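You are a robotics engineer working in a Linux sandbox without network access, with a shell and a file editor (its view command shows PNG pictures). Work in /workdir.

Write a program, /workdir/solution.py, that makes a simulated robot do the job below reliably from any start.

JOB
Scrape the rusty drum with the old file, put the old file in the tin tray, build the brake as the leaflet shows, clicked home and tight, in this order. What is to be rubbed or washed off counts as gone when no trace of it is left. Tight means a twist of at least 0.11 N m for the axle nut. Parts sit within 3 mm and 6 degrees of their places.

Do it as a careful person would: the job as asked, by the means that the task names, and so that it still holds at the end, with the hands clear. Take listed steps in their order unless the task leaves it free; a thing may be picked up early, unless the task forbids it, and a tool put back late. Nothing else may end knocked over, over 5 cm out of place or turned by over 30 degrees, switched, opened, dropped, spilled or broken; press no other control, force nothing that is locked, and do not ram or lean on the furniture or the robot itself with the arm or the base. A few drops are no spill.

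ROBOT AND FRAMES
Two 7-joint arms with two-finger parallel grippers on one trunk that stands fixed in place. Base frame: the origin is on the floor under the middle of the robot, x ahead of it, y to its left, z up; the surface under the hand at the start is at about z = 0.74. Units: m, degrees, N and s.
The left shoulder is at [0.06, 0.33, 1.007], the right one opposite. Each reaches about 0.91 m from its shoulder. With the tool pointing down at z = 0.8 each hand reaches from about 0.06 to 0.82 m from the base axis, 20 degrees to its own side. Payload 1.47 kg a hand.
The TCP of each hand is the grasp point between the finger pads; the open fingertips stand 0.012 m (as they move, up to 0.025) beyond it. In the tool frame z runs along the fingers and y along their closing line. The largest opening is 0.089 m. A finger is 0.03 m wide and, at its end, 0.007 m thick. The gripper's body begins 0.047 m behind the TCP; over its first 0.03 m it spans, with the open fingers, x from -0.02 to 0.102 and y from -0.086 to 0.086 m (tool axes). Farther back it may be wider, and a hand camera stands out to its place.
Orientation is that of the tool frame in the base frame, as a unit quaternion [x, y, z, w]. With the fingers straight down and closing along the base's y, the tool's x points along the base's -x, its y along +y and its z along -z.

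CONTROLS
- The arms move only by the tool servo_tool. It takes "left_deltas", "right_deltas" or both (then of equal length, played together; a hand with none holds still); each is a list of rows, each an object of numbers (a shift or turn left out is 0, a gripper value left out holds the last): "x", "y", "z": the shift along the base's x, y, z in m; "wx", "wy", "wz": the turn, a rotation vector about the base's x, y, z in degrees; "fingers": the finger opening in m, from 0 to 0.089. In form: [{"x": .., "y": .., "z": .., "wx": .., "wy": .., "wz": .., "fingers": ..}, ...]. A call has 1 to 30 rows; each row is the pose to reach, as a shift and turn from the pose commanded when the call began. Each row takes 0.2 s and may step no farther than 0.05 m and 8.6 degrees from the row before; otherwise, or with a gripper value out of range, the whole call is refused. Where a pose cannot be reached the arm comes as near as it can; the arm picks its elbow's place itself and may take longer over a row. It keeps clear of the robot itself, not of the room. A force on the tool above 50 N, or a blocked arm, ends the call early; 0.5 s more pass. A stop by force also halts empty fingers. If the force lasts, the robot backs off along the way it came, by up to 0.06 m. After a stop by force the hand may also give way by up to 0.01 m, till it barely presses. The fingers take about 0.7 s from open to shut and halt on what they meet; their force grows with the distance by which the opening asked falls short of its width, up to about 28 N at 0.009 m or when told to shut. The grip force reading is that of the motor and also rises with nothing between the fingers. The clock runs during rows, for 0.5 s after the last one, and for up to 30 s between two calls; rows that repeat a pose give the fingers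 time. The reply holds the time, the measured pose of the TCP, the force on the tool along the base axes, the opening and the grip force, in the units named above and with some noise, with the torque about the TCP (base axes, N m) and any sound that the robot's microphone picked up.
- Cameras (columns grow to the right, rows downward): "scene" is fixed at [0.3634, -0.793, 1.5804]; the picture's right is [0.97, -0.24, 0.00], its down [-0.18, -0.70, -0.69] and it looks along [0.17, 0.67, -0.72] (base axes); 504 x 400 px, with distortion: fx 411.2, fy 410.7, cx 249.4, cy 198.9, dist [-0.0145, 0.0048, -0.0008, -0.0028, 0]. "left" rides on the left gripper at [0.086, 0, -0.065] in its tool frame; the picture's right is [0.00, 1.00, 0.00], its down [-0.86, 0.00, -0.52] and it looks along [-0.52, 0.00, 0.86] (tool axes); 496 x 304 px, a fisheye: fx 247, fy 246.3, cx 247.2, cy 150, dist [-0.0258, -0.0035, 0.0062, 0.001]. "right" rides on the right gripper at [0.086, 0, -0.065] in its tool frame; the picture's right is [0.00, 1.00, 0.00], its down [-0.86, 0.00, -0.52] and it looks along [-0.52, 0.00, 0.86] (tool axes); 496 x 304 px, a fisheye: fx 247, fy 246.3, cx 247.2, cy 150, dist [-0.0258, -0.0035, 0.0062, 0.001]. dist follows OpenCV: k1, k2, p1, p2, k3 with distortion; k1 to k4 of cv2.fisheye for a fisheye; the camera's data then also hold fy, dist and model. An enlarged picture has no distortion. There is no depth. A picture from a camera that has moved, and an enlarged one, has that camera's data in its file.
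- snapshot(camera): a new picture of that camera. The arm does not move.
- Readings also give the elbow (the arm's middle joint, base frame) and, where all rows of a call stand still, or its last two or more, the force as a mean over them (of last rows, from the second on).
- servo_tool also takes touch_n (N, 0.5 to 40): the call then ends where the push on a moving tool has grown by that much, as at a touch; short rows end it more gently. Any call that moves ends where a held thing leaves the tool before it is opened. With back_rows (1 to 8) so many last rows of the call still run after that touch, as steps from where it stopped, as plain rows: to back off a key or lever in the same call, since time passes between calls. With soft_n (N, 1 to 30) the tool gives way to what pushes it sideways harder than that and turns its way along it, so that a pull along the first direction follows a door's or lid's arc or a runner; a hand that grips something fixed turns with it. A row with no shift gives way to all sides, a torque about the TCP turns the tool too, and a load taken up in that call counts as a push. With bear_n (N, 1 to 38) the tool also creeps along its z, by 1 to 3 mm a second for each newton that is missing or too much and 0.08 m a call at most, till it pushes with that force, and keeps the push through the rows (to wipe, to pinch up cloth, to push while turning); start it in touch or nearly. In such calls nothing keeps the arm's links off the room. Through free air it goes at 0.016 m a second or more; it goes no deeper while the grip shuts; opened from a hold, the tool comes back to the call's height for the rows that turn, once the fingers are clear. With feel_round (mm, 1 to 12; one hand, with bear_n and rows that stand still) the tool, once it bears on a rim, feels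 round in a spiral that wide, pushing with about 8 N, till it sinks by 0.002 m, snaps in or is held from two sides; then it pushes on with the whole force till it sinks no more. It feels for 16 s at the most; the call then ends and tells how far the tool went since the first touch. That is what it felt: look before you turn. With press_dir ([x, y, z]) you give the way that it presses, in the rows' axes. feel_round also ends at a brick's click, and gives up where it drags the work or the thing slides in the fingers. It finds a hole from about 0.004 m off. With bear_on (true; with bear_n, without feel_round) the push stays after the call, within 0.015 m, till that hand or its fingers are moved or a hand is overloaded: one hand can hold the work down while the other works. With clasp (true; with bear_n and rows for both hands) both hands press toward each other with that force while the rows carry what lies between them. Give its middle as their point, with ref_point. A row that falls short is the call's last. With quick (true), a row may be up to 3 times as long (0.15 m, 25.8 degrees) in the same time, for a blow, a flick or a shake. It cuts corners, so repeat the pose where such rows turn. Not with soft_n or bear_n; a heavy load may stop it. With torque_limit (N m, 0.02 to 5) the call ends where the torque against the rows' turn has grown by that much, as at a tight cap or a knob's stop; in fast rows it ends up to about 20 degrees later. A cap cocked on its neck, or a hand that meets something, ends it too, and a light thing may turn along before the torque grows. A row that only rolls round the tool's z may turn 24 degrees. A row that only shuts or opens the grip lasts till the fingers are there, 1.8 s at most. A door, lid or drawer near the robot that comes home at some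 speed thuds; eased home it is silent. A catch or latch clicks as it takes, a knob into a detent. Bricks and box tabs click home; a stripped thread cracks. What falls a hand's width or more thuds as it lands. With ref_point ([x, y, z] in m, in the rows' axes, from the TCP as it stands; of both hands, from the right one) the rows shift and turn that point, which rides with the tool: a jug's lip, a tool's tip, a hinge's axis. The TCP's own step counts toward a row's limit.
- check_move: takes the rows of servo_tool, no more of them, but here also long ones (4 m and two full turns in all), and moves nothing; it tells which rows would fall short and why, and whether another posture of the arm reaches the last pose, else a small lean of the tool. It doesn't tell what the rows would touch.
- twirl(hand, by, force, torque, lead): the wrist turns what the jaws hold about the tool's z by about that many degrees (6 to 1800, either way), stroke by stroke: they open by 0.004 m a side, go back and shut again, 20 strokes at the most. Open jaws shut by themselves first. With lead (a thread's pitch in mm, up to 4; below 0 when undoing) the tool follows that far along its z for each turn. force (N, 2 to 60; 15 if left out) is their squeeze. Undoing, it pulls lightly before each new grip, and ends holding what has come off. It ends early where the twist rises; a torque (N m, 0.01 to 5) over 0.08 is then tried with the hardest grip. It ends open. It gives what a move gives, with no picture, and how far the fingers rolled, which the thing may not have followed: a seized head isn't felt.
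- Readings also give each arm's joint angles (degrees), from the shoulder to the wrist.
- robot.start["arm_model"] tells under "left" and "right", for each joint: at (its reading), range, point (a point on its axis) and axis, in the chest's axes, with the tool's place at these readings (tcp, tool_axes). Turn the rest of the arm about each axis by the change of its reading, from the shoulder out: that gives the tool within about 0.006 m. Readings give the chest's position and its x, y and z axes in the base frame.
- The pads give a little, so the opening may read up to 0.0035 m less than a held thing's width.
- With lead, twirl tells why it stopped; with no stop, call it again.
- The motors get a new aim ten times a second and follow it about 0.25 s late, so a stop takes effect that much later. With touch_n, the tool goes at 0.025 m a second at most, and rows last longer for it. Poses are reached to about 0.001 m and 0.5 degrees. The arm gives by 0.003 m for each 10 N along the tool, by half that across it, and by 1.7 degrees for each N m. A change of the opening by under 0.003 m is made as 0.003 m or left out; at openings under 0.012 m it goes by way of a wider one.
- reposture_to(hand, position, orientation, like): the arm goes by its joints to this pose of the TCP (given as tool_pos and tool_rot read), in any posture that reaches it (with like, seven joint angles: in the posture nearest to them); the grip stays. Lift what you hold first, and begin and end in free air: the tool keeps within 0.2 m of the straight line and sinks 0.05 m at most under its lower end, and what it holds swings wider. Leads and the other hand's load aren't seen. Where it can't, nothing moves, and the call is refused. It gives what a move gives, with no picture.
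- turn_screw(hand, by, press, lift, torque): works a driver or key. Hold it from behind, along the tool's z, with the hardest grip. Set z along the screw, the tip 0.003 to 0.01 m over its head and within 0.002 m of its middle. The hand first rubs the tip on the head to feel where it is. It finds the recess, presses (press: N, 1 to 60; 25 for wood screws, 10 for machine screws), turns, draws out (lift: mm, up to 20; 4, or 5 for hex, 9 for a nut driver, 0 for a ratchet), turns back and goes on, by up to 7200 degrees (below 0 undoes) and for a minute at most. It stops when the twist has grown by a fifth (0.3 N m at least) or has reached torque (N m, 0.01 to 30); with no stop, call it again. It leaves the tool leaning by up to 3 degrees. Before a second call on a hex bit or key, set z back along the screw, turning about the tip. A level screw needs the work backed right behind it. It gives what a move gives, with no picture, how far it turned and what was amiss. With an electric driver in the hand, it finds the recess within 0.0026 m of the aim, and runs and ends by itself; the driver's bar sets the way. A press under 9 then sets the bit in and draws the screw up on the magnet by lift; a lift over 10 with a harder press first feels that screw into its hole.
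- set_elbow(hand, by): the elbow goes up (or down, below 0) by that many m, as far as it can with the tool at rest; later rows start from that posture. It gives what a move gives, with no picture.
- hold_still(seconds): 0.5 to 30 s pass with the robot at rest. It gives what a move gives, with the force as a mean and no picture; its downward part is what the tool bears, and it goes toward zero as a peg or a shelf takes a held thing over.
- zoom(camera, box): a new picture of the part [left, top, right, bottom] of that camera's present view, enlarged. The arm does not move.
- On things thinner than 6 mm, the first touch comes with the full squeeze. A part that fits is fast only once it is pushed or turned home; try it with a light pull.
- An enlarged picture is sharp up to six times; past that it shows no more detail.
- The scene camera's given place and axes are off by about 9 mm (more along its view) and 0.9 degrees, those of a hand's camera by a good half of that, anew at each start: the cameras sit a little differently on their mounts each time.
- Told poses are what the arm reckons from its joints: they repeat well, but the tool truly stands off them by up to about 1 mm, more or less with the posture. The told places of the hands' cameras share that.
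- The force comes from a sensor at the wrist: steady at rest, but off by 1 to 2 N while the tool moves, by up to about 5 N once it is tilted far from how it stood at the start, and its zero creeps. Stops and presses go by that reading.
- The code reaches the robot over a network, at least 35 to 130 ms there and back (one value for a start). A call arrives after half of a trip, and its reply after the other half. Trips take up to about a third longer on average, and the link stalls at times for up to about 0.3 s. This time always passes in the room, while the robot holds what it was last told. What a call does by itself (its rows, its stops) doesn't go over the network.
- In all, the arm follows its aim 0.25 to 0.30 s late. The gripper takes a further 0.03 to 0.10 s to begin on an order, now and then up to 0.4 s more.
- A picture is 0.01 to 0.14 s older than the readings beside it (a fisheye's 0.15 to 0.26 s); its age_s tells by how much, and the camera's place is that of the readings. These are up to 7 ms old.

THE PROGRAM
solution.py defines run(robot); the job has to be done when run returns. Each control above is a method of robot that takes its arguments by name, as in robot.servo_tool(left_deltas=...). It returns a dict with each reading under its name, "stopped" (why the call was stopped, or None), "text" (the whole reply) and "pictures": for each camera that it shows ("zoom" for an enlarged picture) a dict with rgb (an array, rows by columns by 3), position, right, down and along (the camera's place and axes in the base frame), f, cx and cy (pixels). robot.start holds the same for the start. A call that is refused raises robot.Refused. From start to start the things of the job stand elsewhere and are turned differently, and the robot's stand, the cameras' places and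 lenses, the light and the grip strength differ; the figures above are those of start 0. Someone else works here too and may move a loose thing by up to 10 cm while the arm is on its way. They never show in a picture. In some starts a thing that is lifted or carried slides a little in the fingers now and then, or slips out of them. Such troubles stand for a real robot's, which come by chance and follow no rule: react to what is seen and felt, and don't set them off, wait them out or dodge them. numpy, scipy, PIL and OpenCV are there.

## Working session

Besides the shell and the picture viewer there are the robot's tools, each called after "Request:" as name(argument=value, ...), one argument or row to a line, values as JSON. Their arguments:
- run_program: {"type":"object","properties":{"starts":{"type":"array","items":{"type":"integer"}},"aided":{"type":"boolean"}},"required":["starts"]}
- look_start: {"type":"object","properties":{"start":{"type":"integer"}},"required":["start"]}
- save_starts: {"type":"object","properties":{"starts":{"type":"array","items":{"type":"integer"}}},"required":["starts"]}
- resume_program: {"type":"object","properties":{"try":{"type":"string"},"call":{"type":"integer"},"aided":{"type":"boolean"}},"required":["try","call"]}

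Start 0 reads:
time: 0.0
left_tool_pos: [0.4171, 0.2021, 1.1264]
left_tool_rot: [0.0, 1.0, 0.0, 0.001]
left_contact_force: [0.0, 0.0, 0.0]
left_wrist_torque: [0.0, 0.0, 0.0]
left_grip_width: 0.0888
left_gripper_force: 0.1
left_joint angles: [86.9, -32.0, -47.3, 107.9, -23.1, 94.5, -137.7]
left_elbow: [0.0921, 0.457, 1.2741]
right_tool_pos: [0.3612, -0.1514, 1.1446]
right_tool_rot: [0.0, 1.0, 0.0, 0.0]
right_contact_force: [0.0, 0.0, 0.0]
right_wrist_torque: [0.0, 0.0, 0.0]
right_grip_width: 0.0888
right_gripper_force: 0.1
right_joint angles: [56.8, -24.3, -19.0, 109.7, -7.7, 93.4, -141.1]
right_elbow: [0.0331, -0.4019, 1.294]
chest position: [-0.0003, 0.0002, 1.0069]
chest axes: [[1.0, -0.0002, 0.0], [0.0002, 1.0, 0.0], [0.0, 0.0, 1.0]]
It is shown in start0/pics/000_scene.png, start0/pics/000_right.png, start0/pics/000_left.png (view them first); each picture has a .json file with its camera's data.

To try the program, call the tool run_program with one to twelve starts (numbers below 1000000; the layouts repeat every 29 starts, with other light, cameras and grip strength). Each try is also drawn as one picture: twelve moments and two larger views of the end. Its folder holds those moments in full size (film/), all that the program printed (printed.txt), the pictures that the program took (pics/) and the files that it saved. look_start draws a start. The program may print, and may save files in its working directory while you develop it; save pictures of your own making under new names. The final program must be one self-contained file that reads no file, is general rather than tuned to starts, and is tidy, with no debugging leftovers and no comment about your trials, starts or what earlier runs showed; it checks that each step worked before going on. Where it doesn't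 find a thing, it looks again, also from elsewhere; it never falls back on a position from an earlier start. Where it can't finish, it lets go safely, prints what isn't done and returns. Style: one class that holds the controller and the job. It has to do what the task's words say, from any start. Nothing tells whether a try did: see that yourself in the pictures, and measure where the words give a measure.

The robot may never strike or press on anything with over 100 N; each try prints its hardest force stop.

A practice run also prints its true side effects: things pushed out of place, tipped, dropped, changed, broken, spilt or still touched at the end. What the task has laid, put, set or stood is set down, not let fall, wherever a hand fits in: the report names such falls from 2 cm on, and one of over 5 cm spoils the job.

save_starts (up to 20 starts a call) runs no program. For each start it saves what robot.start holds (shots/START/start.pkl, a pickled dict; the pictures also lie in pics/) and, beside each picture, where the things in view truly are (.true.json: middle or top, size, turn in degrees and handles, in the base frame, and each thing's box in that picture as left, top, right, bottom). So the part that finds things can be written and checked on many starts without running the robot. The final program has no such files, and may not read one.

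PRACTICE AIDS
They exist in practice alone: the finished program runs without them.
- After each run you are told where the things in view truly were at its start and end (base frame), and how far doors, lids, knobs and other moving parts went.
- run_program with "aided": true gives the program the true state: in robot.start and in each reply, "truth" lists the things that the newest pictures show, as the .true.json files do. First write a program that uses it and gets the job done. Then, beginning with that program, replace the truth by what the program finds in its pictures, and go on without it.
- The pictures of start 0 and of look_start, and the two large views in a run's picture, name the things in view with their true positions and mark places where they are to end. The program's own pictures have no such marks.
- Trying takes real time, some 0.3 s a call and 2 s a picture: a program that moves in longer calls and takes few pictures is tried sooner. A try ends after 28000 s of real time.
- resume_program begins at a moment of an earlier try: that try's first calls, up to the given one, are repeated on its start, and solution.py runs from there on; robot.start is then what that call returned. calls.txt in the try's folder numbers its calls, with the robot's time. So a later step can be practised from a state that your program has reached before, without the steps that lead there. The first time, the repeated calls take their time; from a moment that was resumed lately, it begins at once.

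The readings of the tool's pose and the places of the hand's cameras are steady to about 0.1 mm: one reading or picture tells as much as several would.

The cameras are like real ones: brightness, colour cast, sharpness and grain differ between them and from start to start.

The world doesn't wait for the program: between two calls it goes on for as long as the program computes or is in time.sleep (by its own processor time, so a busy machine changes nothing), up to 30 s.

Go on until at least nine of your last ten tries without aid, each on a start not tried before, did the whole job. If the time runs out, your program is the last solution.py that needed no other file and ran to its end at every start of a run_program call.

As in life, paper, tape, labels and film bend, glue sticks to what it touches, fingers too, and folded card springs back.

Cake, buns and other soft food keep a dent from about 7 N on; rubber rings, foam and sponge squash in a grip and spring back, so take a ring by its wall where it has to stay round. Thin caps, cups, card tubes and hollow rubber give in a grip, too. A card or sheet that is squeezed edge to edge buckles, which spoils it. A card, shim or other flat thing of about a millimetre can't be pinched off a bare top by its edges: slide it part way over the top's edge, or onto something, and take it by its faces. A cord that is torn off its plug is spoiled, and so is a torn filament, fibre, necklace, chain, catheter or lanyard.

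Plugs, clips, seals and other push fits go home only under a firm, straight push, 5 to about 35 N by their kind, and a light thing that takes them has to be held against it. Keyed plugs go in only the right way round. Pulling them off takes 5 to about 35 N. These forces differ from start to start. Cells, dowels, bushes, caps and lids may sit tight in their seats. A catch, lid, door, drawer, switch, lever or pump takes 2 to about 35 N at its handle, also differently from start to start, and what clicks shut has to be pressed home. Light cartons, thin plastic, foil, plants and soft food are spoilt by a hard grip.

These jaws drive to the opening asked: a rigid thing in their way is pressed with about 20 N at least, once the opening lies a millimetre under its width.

```bash
cd /workdir; ls -laR . | head -50; cat start0/pics/*.json
```

```text
.:
total 16
drwxr-xr-x  4 agent agent 4096 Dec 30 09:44 .
drwxr-xr-x 22 root  root  4096 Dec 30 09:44 ..
drwxr-xr-x  2 agent agent 4096 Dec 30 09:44 pics
drwxr-xr-x  3 agent agent 4096 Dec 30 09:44 start0

./pics:
total 8
drwxr-xr-x 2 agent agent 4096 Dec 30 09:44 .
drwxr-xr-x 4 agent agent 4096 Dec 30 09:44 ..

./start0:
total 12
drwxr-xr-x 3 agent agent 4096 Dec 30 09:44 .
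drwxr-xr-x 4 agent agent 4096 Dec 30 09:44 ..
drwxr-xr-x 2 agent agent 4096 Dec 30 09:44 pics

./start0/pics:
total 824
drwxr-xr-x 2 agent agent   4096 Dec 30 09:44 .
drwxr-xr-x 3 agent agent   4096 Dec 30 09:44 ..
-rw-r--r-- 1 agent agent    272 Jan  1  1970 000_left.json
-rw-r--r-- 1 agent agent 255827 Jan  1  1970 000_left.png
-rw-r--r-- 1 agent agent    274 Jan  1  1970 000_right.json
-rw-r--r-- 1 agent agent 237178 Jan  1  1970 000_right.png
-rw-r--r-- 1 agent agent    278 Jan  1  1970 000_scene.json
-rw-r--r-- 1 agent agent 325041 Jan  1  1970 000_scene.png
{"position": [0.331, 0.2016, 1.1913], "right": [0.0003, 1.0, -0.0005], "down": [0.8542, -0.0001, 0.5201], "along": [0.5201, -0.0006, -0.8542], "f": 247.0, "cx": 247.2, "cy": 150.0, "fy": 246.3, "dist": [-0.0258, -0.0035, 0.0062, 0.001], "model": "fisheye", "age_s": 0.175}{"position": [0.2755, -0.1501, 1.2101], "right": [0.0003, 1.0, -0.0001], "down": [0.8551, -0.0003, 0.5184], "along": [0.5184, -0.0003, -0.8551], "f": 247.0, "cx": 247.2, "cy": 150.0, "fy": 246.3, "dist": [-0.0258, -0.0035, 0.0062, 0.001], "model": "fisheye", "age_s": 0.243}{"position": [0.3634, -0.793, 1.5804], "right": [0.9699, -0.2435, 0.0], "down": [-0.1761, -0.7014, -0.6907], "along": [0.1682, 0.6699, -0.7231], "f": 411.2, "cx": 249.4, "cy": 198.9, "fy": 410.7, "dist": [-0.0145, 0.0048, -0.0008, -0.0028, 0], "model": "radial", "age_s": 0.067}
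```

View /workdir/start0/pics/000_scene.png

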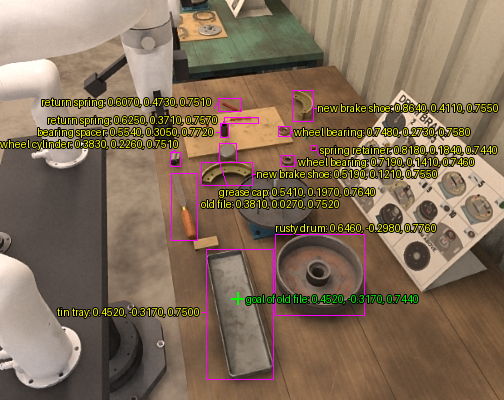

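View /workdir/start0/pics/000_right.png

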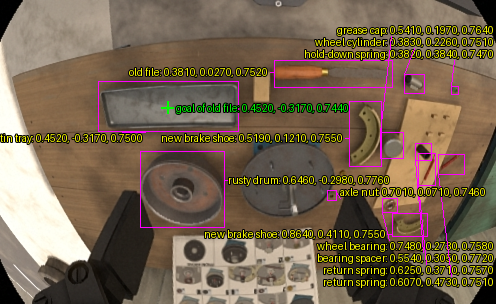

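View /workdir/start0/pics/000_left.png

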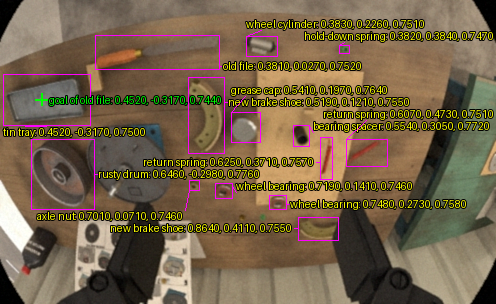

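Request:
save_starts(
  starts=[0,1,2,3,4,5,6,7,8,9,10,11,12,13,14,15,16,17,18,19],
)

```text
shots/0: start.pkl, pics/000_scene.true.json, pics/000_right.true.json, pics/000_left.true.json
shots/1: start.pkl, pics/000_scene.true.json, pics/000_right.true.json, pics/000_left.true.json
shots/2: start.pkl, pics/000_scene.true.json, pics/000_right.true.json, pics/000_left.true.json
shots/3: start.pkl, pics/000_scene.true.json, pics/000_right.true.json, pics/000_left.true.json
shots/4: start.pkl, pics/000_scene.true.json, pics/000_right.true.json, pics/000_left.true.json
shots/5: start.pkl, pics/000_scene.true.json, pics/000_right.true.json, pics/000_left.true.json
shots/6: start.pkl, pics/000_scene.true.json, pics/000_right.true.json, pics/000_left.true.json
shots/7: start.pkl, pics/000_scene.true.json, pics/000_right.true.json, pics/000_left.true.json
shots/8: start.pkl, pics/000_scene.true.json, pics/000_right.true.json, pics/000_left.true.json
shots/9: start.pkl, pics/000_scene.true.json, pics/000_right.true.json, pics/000_left.true.json
shots/10: start.pkl, pics/000_scene.true.json, pics/000_right.true.json, pics/000_left.true.json
shots/11: start.pkl, pics/000_scene.true.json, pics/000_right.true.json, pics/000_left.true.json
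shots/12: start.pkl, pics/000_scene.true.json, pics/000_right.true.json, pics/000_left.true.json
shots/13: start.pkl, pics/000_scene.true.json, pics/000_right.true.json, pics/000_left.true.json
shots/14: start.pkl, pics/000_scene.true.json, pics/000_right.true.json, pics/000_left.true.json
shots/15: start.pkl, pics/000_scene.true.json, pics/000_right.true.json, pics/000_left.true.json
shots/16: start.pkl, pics/000_scene.true.json, pics/000_right.true.json, pics/000_left.true.json
shots/17: start.pkl, pics/000_scene.true.json, pics/000_right.true.json, pics/000_left.true.json
shots/18: start.pkl, pics/000_scene.true.json, pics/000_right.true.json, pics/000_left.true.json
shots/19: start.pkl, pics/000_scene.true.json, pics/000_right.true.json, pics/000_left.true.json
```

```bash
cd /workdir; nproc; free -g; python3 -c "import cv2, scipy, numpy, sys; print(cv2.__version__, scipy.__version__, numpy.__version__, sys.version)"; pip list 2>/dev/null | head -50
```

```text
2
               total        used        free      shared  buff/cache   available
Mem:               3           0           3           0           0           3
Swap:              0           0           0
4.12.0 1.16.1 2.3.5 3.13.15 (main, Aug  5 2026, 12:25:43) [GCC 15.3.0]
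```

```bash
cd /workdir; ls -R shots/0; cat shots/0/pics/000_scene.true.json; echo; cat shots/0/pics/000_left.true.json; echo; python3 -c "
import pickle
s=pickle.load(open('shots/0/start.pkl','rb'))
for k,v in s.items():
    if k=='pictures':
        for c,p in v.items(): print(c,{kk:(vv if kk!='rgb' else vv.shape) for kk,vv in p.items()})
    else: print(k,repr(v))
"
```

```text
shots/0:
pics
start.pkl

shots/0/pics:
000_left.json
000_left.png
000_left.true.json
000_right.json
000_right.png
000_right.true.json
000_scene.json
000_scene.png
000_scene.true.json
{"time_s": 0.0, "things": [{"name": "old file", "centre": [0.381, 0.027, 0.752], "size": [0.25, 0.024, 0.024], "yaw": 93.0, "tilt": 0, "foot_top_z": [0.739, 0.764], "box": [171, 173, 197, 240]}, {"name": "rusty drum", "centre": [0.646, -0.298, 0.776], "size": [0.195, 0.195, 0.073], "yaw": -160.0, "tilt": 0, "foot_top_z": [0.74, 0.813], "box": [275, 234, 364, 315]}, {"name": "tray", "top": [0.452, -0.317, 0.744], "size": [0.294, 0.084], "yaw": -91.0}, {"name": "new brake shoe", "centre": [0.519, 0.121, 0.755], "size": [0.061, 0.15, 0.03], "yaw": 91.0, "tilt": 0, "foot_top_z": [0.74, 0.77], "box": [201, 162, 252, 185]}, {"name": "hold-down spring", "centre": [0.382, 0.384, 0.747], "size": [0.014, 0.013, 0.014], "yaw": 152.0, "tilt": 0, "foot_top_z": [0.74, 0.754]}, {"name": "wheel bearing", "centre": [0.719, 0.141, 0.746], "size": [0.04, 0.04, 0.012], "yaw": -75.0, "tilt": 0, "foot_top_z": [0.74, 0.752], "box": [281, 155, 294, 166]}, {"name": "new brake shoe", "centre": [0.864, 0.411, 0.755], "size": [0.061, 0.15, 0.03], "yaw": -9.0, "tilt": 0, "foot_top_z": [0.74, 0.77], "box": [292, 90, 313, 121]}, {"name": "wheel bearing", "centre": [0.748, 0.273, 0.758], "size": [0.04, 0.04, 0.012], "yaw": 2.0, "tilt": 0, "foot_top_z":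 [0.752, 0.764], "box": [278, 126, 290, 136]}, {"name": "bearing spacer", "centre": [0.554, 0.305, 0.772], "size": [0.024, 0.024, 0.04], "yaw": 59.0, "tilt": 0, "foot_top_z": [0.752, 0.792], "box": [220, 123, 228, 137]}, {"name": "wheel cylinder", "centre": [0.383, 0.226, 0.751], "size": [0.054, 0.022, 0.027], "yaw": -105.0, "tilt": 86, "foot_top_z": [0.739, 0.763], "box": [170, 152, 180, 166]}, {"name": "return spring", "centre": [0.625, 0.371, 0.757], "size": [0.112, 0.01, 0.019], "yaw": 177.0, "tilt": 90, "foot_top_z": [0.752, 0.762], "box": [224, 117, 258, 123]}, {"name": "spring retainer", "centre": [0.818, 0.184, 0.744], "size": [0.016, 0.016, 0.008], "yaw": 71.0, "tilt": 0, "foot_top_z": [0.74, 0.748], "box": [311, 145, 316, 150]}, {"name": "return spring", "centre": [0.607, 0.473, 0.751], "size": [0.112, 0.01, 0.019], "yaw": 124.0, "tilt": 177, "foot_top_z": [0.739, 0.763], "box": [218, 98, 241, 111]}, {"name": "axle nut", "centre": [0.701, 0.071, 0.746], "size": [0.026, 0.026, 0.012], "yaw": 26.0, "tilt": 0, "foot_top_z": [0.74, 0.752]}, {"name": "grease cap", "centre": [0.541, 0.197, 0.764], "size": [0.052, 0.052, 0.036], "yaw": 92.0, "tilt": 16, "foot_top_z": [0.74, 0.789], "box": [219, 143, 236, 162]}, {"name": "tin tray", "centre": [0.452, -0.317, 0.75], "size": [0.3, 0.09, 0.02], "yaw": -91.0, "tilt": 0, "foot_top_z": [0.74, 0.76], "box": [206, 249, 273, 379]}]}
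{"time_s": 0.0, "things": [{"name": "old file", "centre": [0.381, 0.027, 0.752], "size": [0.25, 0.024, 0.024], "yaw": 93.0, "tilt": 0, "foot_top_z": [0.739, 0.764], "box": [95, 35, 219, 69]}, {"name": "rusty drum", "centre": [0.646, -0.298, 0.776], "size": [0.195, 0.195, 0.073], "yaw": -160.0, "tilt": 0, "foot_top_z": [0.74, 0.813], "box": [31, 139, 94, 209]}, {"name": "tray", "top": [0.452, -0.317, 0.744], "size": [0.294, 0.084], "yaw": -91.0}, {"name": "new brake shoe", "centre": [0.519, 0.121, 0.755], "size": [0.061, 0.15, 0.03], "yaw": 91.0, "tilt": 0, "foot_top_z": [0.74, 0.77], "box": [188, 77, 224, 153]}, {"name": "hold-down spring", "centre": [0.382, 0.384, 0.747], "size": [0.014, 0.013, 0.014], "yaw": 152.0, "tilt": 0, "foot_top_z": [0.74, 0.754], "box": [339, 45, 349, 53]}, {"name": "wheel bearing", "centre": [0.719, 0.141, 0.746], "size": [0.04, 0.04, 0.012], "yaw": -75.0, "tilt": 0, "foot_top_z": [0.74, 0.752], "box": [215, 183, 232, 198]}, {"name": "new brake shoe", "centre": [0.864, 0.411, 0.755], "size": [0.061, 0.15, 0.03], "yaw": -9.0, "tilt": 0, "foot_top_z": [0.74, 0.77], "box": [298, 217, 338, 240]}, {"name": "wheel bearing", "centre": [0.748, 0.273, 0.758], "size": [0.04, 0.04, 0.012], "yaw": 2.0, "tilt": 0, "foot_top_z": [0.752, 0.764], "box": [269, 195, 286, 209]}, {"name": "bearing spacer", "centre": [0.554, 0.305, 0.772], "size": [0.024, 0.024, 0.04], "yaw": 59.0, "tilt": 0, "foot_top_z": [0.752, 0.792], "box": [293, 125, 309, 146]}, {"name": "wheel cylinder", "centre": [0.383, 0.226, 0.751], "size": [0.054, 0.022, 0.027], "yaw": -105.0, "tilt": 86, "foot_top_z": [0.739, 0.763], "box": [246, 36, 277, 56]}, {"name": "return spring", "centre": [0.625, 0.371, 0.757], "size": [0.112, 0.01, 0.019], "yaw": 177.0, "tilt": 90, "foot_top_z": [0.752, 0.762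], "box": [320, 137, 332, 179]}, {"name": "spring retainer", "centre": [0.818, 0.184, 0.744], "size": [0.016, 0.016, 0.008], "yaw": 71.0, "tilt": 0, "foot_top_z": [0.74, 0.748]}, {"name": "return spring", "centre": [0.607, 0.473, 0.751], "size": [0.112, 0.01, 0.019], "yaw": 124.0, "tilt": 177, "foot_top_z": [0.739, 0.763], "box": [346, 139, 387, 166]}, {"name": "axle nut", "centre": [0.701, 0.071, 0.746], "size": [0.026, 0.026, 0.012], "yaw": 26.0, "tilt": 0, "foot_top_z": [0.74, 0.752], "box": [189, 180, 199, 190]}, {"name": "grease cap", "centre": [0.541, 0.197, 0.764], "size": [0.052, 0.052, 0.036], "yaw": 92.0, "tilt": 16, "foot_top_z": [0.74, 0.789], "box": [231, 112, 260, 142]}, {"name": "tin tray", "centre": [0.452, -0.317, 0.75], "size": [0.3, 0.09, 0.02], "yaw": -91.0, "tilt": 0, "foot_top_z": [0.74, 0.76], "box": [3, 74, 90, 125]}]}
stopped None
text 'time: 0.0\nleft_tool_pos: [0.4171, 0.2021, 1.1264]\nleft_tool_rot: [0.0, 1.0, 0.0, 0.001]\nleft_contact_force: [0.0, 0.0, 0.0]\nleft_wrist_torque: [0.0, 0.0, 0.0]\nleft_grip_width: 0.0888\nleft_gripper_force: 0.1\nleft_joint angles: [86.9, -32.0, -47.3, 107.9, -23.1, 94.5, -137.7]\nleft_elbow: [0.0921, 0.457, 1.2741]\nright_tool_pos: [0.3612, -0.1514, 1.1446]\nright_tool_rot: [0.0, 1.0, 0.0, 0.0]\nright_contact_force: [0.0, 0.0, 0.0]\nright_wrist_torque: [0.0, 0.0, 0.0]\nright_grip_width: 0.0888\nright_gripper_force: 0.1\nright_joint angles: [56.8, -24.3, -19.0, 109.7, -7.7, 93.4, -141.1]\nright_elbow: [0.0331, -0.4019, 1.294]\nchest position: [-0.0003, 0.0002, 1.0069]\nchest axes: [[1.0, -0.0002, 0.0], [0.0002, 1.0, 0.0], [0.0, 0.0, 1.0]]'
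time 0.0
left_tool_pos [0.4171, 0.2021, 1.1264]
left_tool_rot [0.0, 1.0, 0.0, 0.001]
left_contact_force [0.0, 0.0, 0.0]
left_wrist_torque [0.0, 0.0, 0.0]
left_grip_width 0.0888
left_gripper_force 0.1
left_joint angles [86.9, -32.0, -47.3, 107.9, -23.1, 94.5, -137.7]
left_elbow [0.0921, 0.457, 1.2741]
right_tool_pos [0.3612, -0.1514, 1.1446]
right_tool_rot [0.0, 1.0, 0.0, 0.0]
right_contact_force [0.0, 0.0, 0.0]
right_wrist_torque [0.0, 0.0, 0.0]
right_grip_width 0.0888
right_gripper_force 0.1
right_joint angles [56.8, -24.3, -19.0, 109.7, -7.7, 93.4, -141.1]
right_elbow [0.0331, -0.4019, 1.294]
chest position [-0.0003, 0.0002, 1.0069]
chest axes [[1.0, -0.0002, 0.0], [0.0002, 1.0, 0.0], [0.0, 0.0, 1.0]]
scene {'position': array([ 0.3634, -0.793 ,  1.5804]), 'right': array([ 0.9699, -0.2435,  0.    ]), 'down': array([-0.1761, -0.7014, -0.6907]), 'along': array([ 0.1682,  0.6699, -0.7231]), 'f': 411.2, 'cx': 249.4, 'cy': 198.9, 'fy': 410.7, 'dist': array([-0.0145,  0.0048, -0.0008, -0.0028,  0.    ]), 'model': 'radial', 'age_s': 0.067, 'rgb': (400, 504, 3)}
right {'position': array([ 0.2755, -0.1501,  1.2101]), 'right': array([ 3.e-04,  1.e+00, -1.e-04]), 'down': array([ 8.551e-01, -3.000e-04,  5.184e-01]), 'along': array([ 5.184e-01, -3.000e-04, -8.551e-01]), 'f': 247.0, 'cx': 247.2, 'cy': 150.0, 'fy': 246.3, 'dist': array([-0.0258, -0.0035,  0.0062,  0.001 ]), 'model': 'fisheye', 'age_s': 0.243, 'rgb': (304, 496, 3)}
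left {'position': array([0.331 , 0.2016, 1.1913]), 'right': array([ 3.e-04,  1.e+00, -5.e-04]), 'down': array([ 8.542e-01, -1.000e-04,  5.201e-01]), 'along': array([ 5.201e-01, -6.000e-04, -8.542e-01]), 'f': 247.0, 'cx': 247.2, 'cy': 150.0, 'fy': 246.3, 'dist': array([-0.0258, -0.0035,  0.0062,  0.001 ]), 'model': 'fisheye', 'age_s': 0.175, 'rgb': (304, 496, 3)}
arm_model {'left': {'at': [86.88, -32.02, -47.3, 107.95, -23.08, 94.51, -137.68], 'range': [[-175.0, 175.0], [-116.0, 118.0], [-175.0, 175.0], [-3.0, 181.0], [-175.0, 175.0], [-95.0, 178.0], [-175.0, 175.0]], 'point': [[0.06, 0.33, 0.0], [0.06, 0.33, 0.0], [0.0516, 0.4851, 0.2484], [0.0917, 0.4571, 0.2673], [0.3602, 0.2534, 0.3661], [0.3602, 0.2534, 0.3661], [0.4166, 0.2022, 0.2692]], 'axis': [[0.0, 0.0, -1.0], [0.9985, 0.0543, 0.0], [0.0288, -0.5294, -0.8479], [0.6432, 0.6591, -0.3897], [-0.7368, 0.6713, -0.0808], [0.6734, 0.7392, 0.0011], [-0.0024, 0.0007, 1.0]], 'slides': [False, False, False, False, False, False, False], 'tcp': [0.417, 0.2021, 0.1194], 'tool_axes': [[-1.0, 0.0003, -0.0024], [0.0003, 1.0, -0.0007], [0.0024, -0.0007, -1.0]]}, 'right': {'at': [56.77, -24.31, -19.02, 109.67, -7.73, 93.42, -141.1], 'range': [[-175.0, 175.0], [-116.0, 118.0], [-175.0, 175.0], [-3.0, 181.0], [-175.0, 175.0], [-95.0, 178.0], [-175.0, 175.0]], 'point': [[0.06, -0.33, 0.0], [0.06, -0.33, 0.0], [-0.0061, -0.4309, 0.267], [0.033, -0.4024, 0.2874], [0.3021, -0.1989, 0.3846], [0.3021, -0.1989, 0.3846], [0.3613, -0.1512, 0.2876]], 'axis': [[0.0, 0.0, 1.0], [-0.8364, 0.548, 0.0], [-0.2257, -0.3444, 0.9113], [-0.6281, 0.7665, 0.1342], [0.7772, 0.6264, 0.0598], [-0.6275, 0.7786, -0.0001], [0.0001, 0.0, -1.0]], 'slides': [False, False, False, False, False, False, False], 'tcp': [0.3614, -0.1512, 0.1378], 'tool_axes': [[-1.0, 0.0005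, -0.0001], [0.0005, 1.0, 0.0], [0.0001, 0.0, -1.0]]}}
```

```bash
cd /workdir; cat > solution.py <<'EOF'
def run(robot):
    r = robot.zoom(camera="scene", box=[340, 80, 504, 300])
    print(r["text"])
    print({k: v for k, v in r["pictures"]["zoom"].items() if k != "rgb"}, r["pictures"]["zoom"]["rgb"].shape)
    r = robot.zoom(camera="scene", box=[160, 80, 340, 240])
    r = robot.zoom(camera="scene", box=[230, 160, 330, 250])
    r = robot.zoom(camera="scene", box=[265, 225, 375, 325])
    r = robot.zoom(camera="right", box=[165, 225, 350, 304])
    print({k: v for k, v in r["pictures"]["zoom"].items() if k != "rgb"}, r["pictures"]["zoom"]["rgb"].shape)
    r = robot.zoom(camera="right", box=[235, 135, 345, 225])
    r = robot.zoom(camera="right", box=[130, 140, 240, 235])
    r = robot.zoom(camera="left", box=[180, 20, 400, 250])
EOF
```

```text
(no output)
```

Request:
run_program(
  starts=[0],
  aided=true,
)

```text
start 0: the program ran to its end; ended at 1 s after 8 calls; force stops 0; side effects: none; picture: runs/002_start0/film.png
truly, at the start (base frame, m): old file middle [0.381, 0.027, 0.752], turned 93.0 degrees; rusty drum middle [0.646, -0.298, 0.776], turned -160.0 degrees; tray top [0.452, -0.317, 0.744], turned -91.0 degrees; new brake shoe middle [0.519, 0.121, 0.755], turned 91.0 degrees; hold-down spring middle [0.382, 0.384, 0.747], turned 152.0 degrees; wheel bearing middle [0.719, 0.141, 0.746], turned -75.0 degrees; new brake shoe middle [0.864, 0.411, 0.755], turned -9.0 degrees; wheel bearing middle [0.748, 0.273, 0.758], turned 2.0 degrees; bearing spacer middle [0.554, 0.305, 0.772], turned 59.0 degrees; wheel cylinder middle [0.383, 0.226, 0.751], turned -105.0 degrees; return spring middle [0.625, 0.371, 0.757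], turned 177.0 degrees; spring retainer middle [0.818, 0.184, 0.744], turned 71.0 degrees; return spring middle [0.607, 0.473, 0.751], turned 124.0 degrees; axle nut middle [0.701, 0.071, 0.746], turned 26.0 degrees; grease cap middle [0.541, 0.197, 0.764], turned 92.0 degrees; tin tray middle [0.452, -0.317, 0.75], turned -91.0 degrees
truly, at the end (base frame, m): old file middle [0.381, 0.027, 0.752], turned 93.0 degrees; rusty drum middle [0.646, -0.298, 0.776], turned -160.0 degrees; tray top [0.452, -0.317, 0.744], turned -91.0 degrees; new brake shoe middle [0.519, 0.121, 0.755], turned 91.0 degrees; hold-down spring middle [0.382, 0.384, 0.747], turned 152.0 degrees; wheel bearing middle [0.719, 0.141, 0.746], turned -75.0 degrees; new brake shoe middle [0.864, 0.411, 0.755], turned -9.0 degrees; hold-down spring middle [0.814, 0.239, 0.747], turned 120.0 degrees; wheel bearing middle [0.748, 0.273, 0.758], turned 2.0 degrees; bearing spacer middle [0.554, 0.305, 0.772], turned 59.0 degrees; wheel cylinder middle [0.383, 0.226, 0.751], turned -105.0 degrees; return spring middle [0.625, 0.371, 0.757], turned 177.0 degrees; spring retainer middle [0.818, 0.184, 0.744], turned 71.0 degrees; return spring middle [0.607, 0.473, 0.751], turned 124.0 degrees; spring retainer middle [0.633, 0.089, 0.744], turned -108.0 degrees; axle nut middle [0.701, 0.071, 0.746], turned 26.0 degrees
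1.78 times; it has an f, cx and cy of its own
{'position': array([ 0.3634, -0.793 ,  1.5804]), 'right': array([ 0.9699, -0.2435,  0.    ]), 'down': array([-0.1761, -0.7014, -0.6907]), 'along': array([ 0.1682,  0.6699, -0.7231]), 'f': 731.6, 'cx': 36.7, 'cy': 213.3, 'age_s': 0.127} (396, 504, 3)
{'position': array([ 0.2756, -0.1501,  1.2101]), 'right': array([2.e-04, 1.e+00, 3.e-04]), 'down': array([ 8.550e-01, -5.000e-04,  5.186e-01]), 'along': array([ 5.186e-01,  2.000e-04, -8.550e-01]), 'f': 528.1, 'cx': 216.4, 'cy': -45.3, 'age_s': 0.242} (496, 496, 3)
```

```bash
cd /workdir; ls -R runs/002_start0; cat runs/002_start0/calls.txt
```

```text
runs/002_start0:
calls.txt
film
film.png
pics
printed.txt
solution.py

runs/002_start0/film:
00_0s.png
01_0s.png
02_0s.png
03_0s.png
04_0s.png
05_0s.png
06_1s.png
07_1s.png
08_1s.png
09_1s.png
10_1s.png
11_1s.png

runs/002_start0/pics:
000_left.json
000_left.png
000_right.json
000_right.png
000_scene.json
000_scene.png
001_zoom.json
001_zoom.png
002_zoom.json
002_zoom.png
003_zoom.json
003_zoom.png
004_zoom.json
004_zoom.png
005_zoom.json
005_zoom.png
006_zoom.json
006_zoom.png
007_zoom.json
007_zoom.png
008_zoom.json
008_zoom.png
1 0.1 s zoom
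2 0.1 s zoom
3 0.2 s zoom
4 0.2 s zoom
5 0.3 s zoom
6 0.4 s zoom
7 0.4 s zoom
8 0.5 s zoom
```

View /workdir/runs/002_start0/film.png

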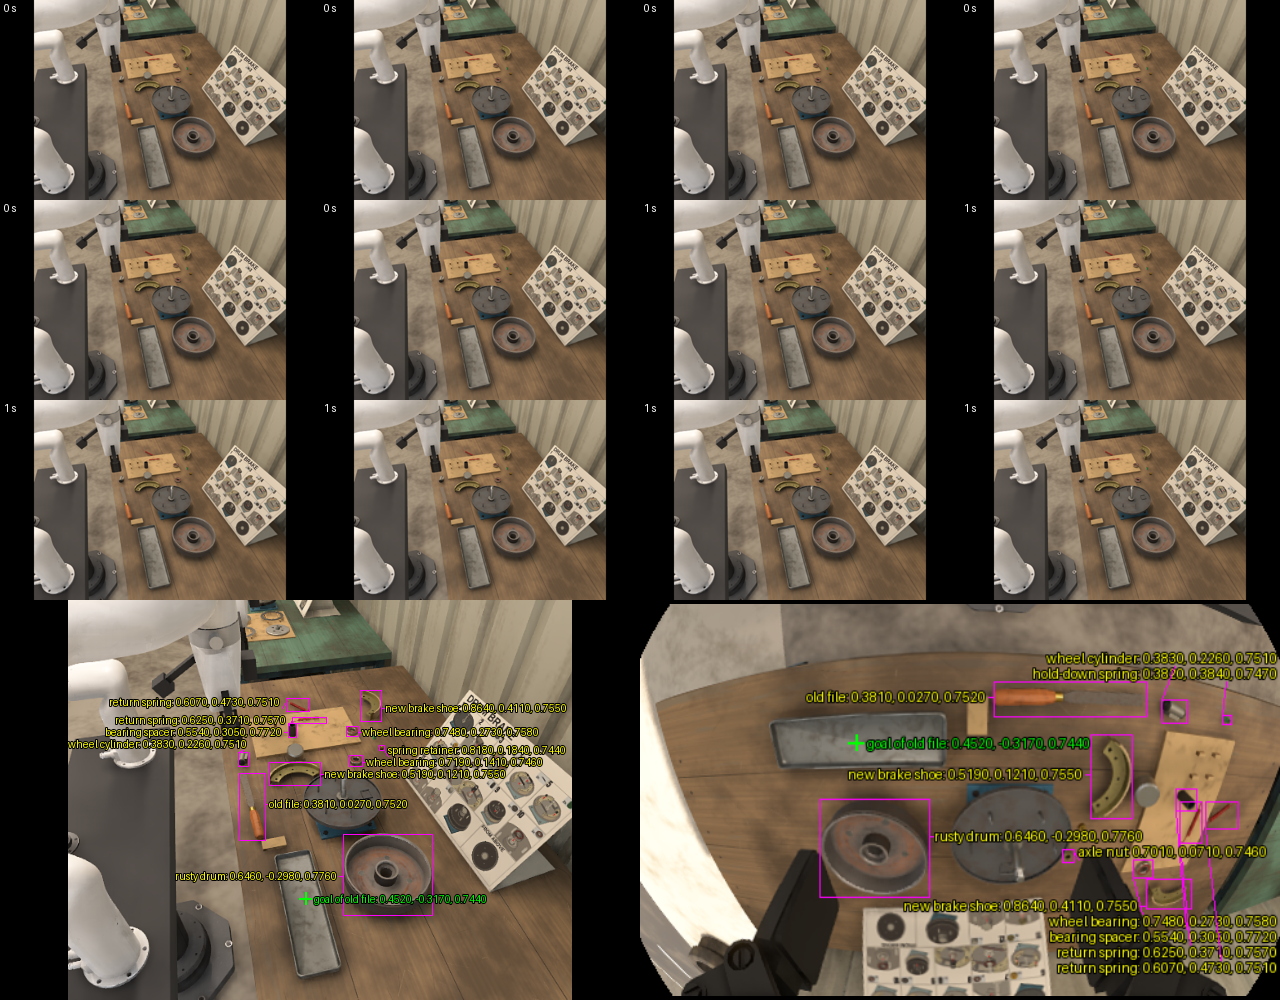

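```bash
cd /workdir; mkdir -p tools view; cat > tools/mont.py <<'EOF'
import sys, cv2, numpy as np
def mont(paths, out, cols=2, scale=1.0, label=True):
    ims=[]
    for p in paths:
        im=cv2.imread(p) if isinstance(p,str) else p
        if scale!=1: im=cv2.resize(im,None,fx=scale,fy=scale,interpolation=cv2.INTER_CUBIC if scale>1 else cv2.INTER_AREA)
        if label and isinstance(p,str):
            im=im.copy(); cv2.putText(im,'/'.join(p.split('/')[-3:])[-34:],(3,12),0,0.4,(0,255,255),1)
        ims.append(im)
    h=max(i.shape[0] for i in ims); w=max(i.shape[1] for i in ims)
    rows=(len(ims)+cols-1)//cols
    M=np.zeros((rows*h,cols*w,3),np.uint8)
    for k,im in enumerate(ims):
        r,c=divmod(k,cols); M[r*h:r*h+im.shape[0],c*w:c*w+im.shape[1]]=im
    cv2.imwrite(out,M)
if __name__=='__main__':
    mont(sys.argv[4:],sys.argv[1],int(sys.argv[2]),float(sys.argv[3]))
EOF
python3 tools/mont.py view/a.png 2 1.5 runs/002_start0/pics/00[1-4]_zoom.png;python3 tools/mont.py view/b.png 2 1.5 runs/002_start0/pics/00[5-8]_zoom.png
```

```text
(no output)
```

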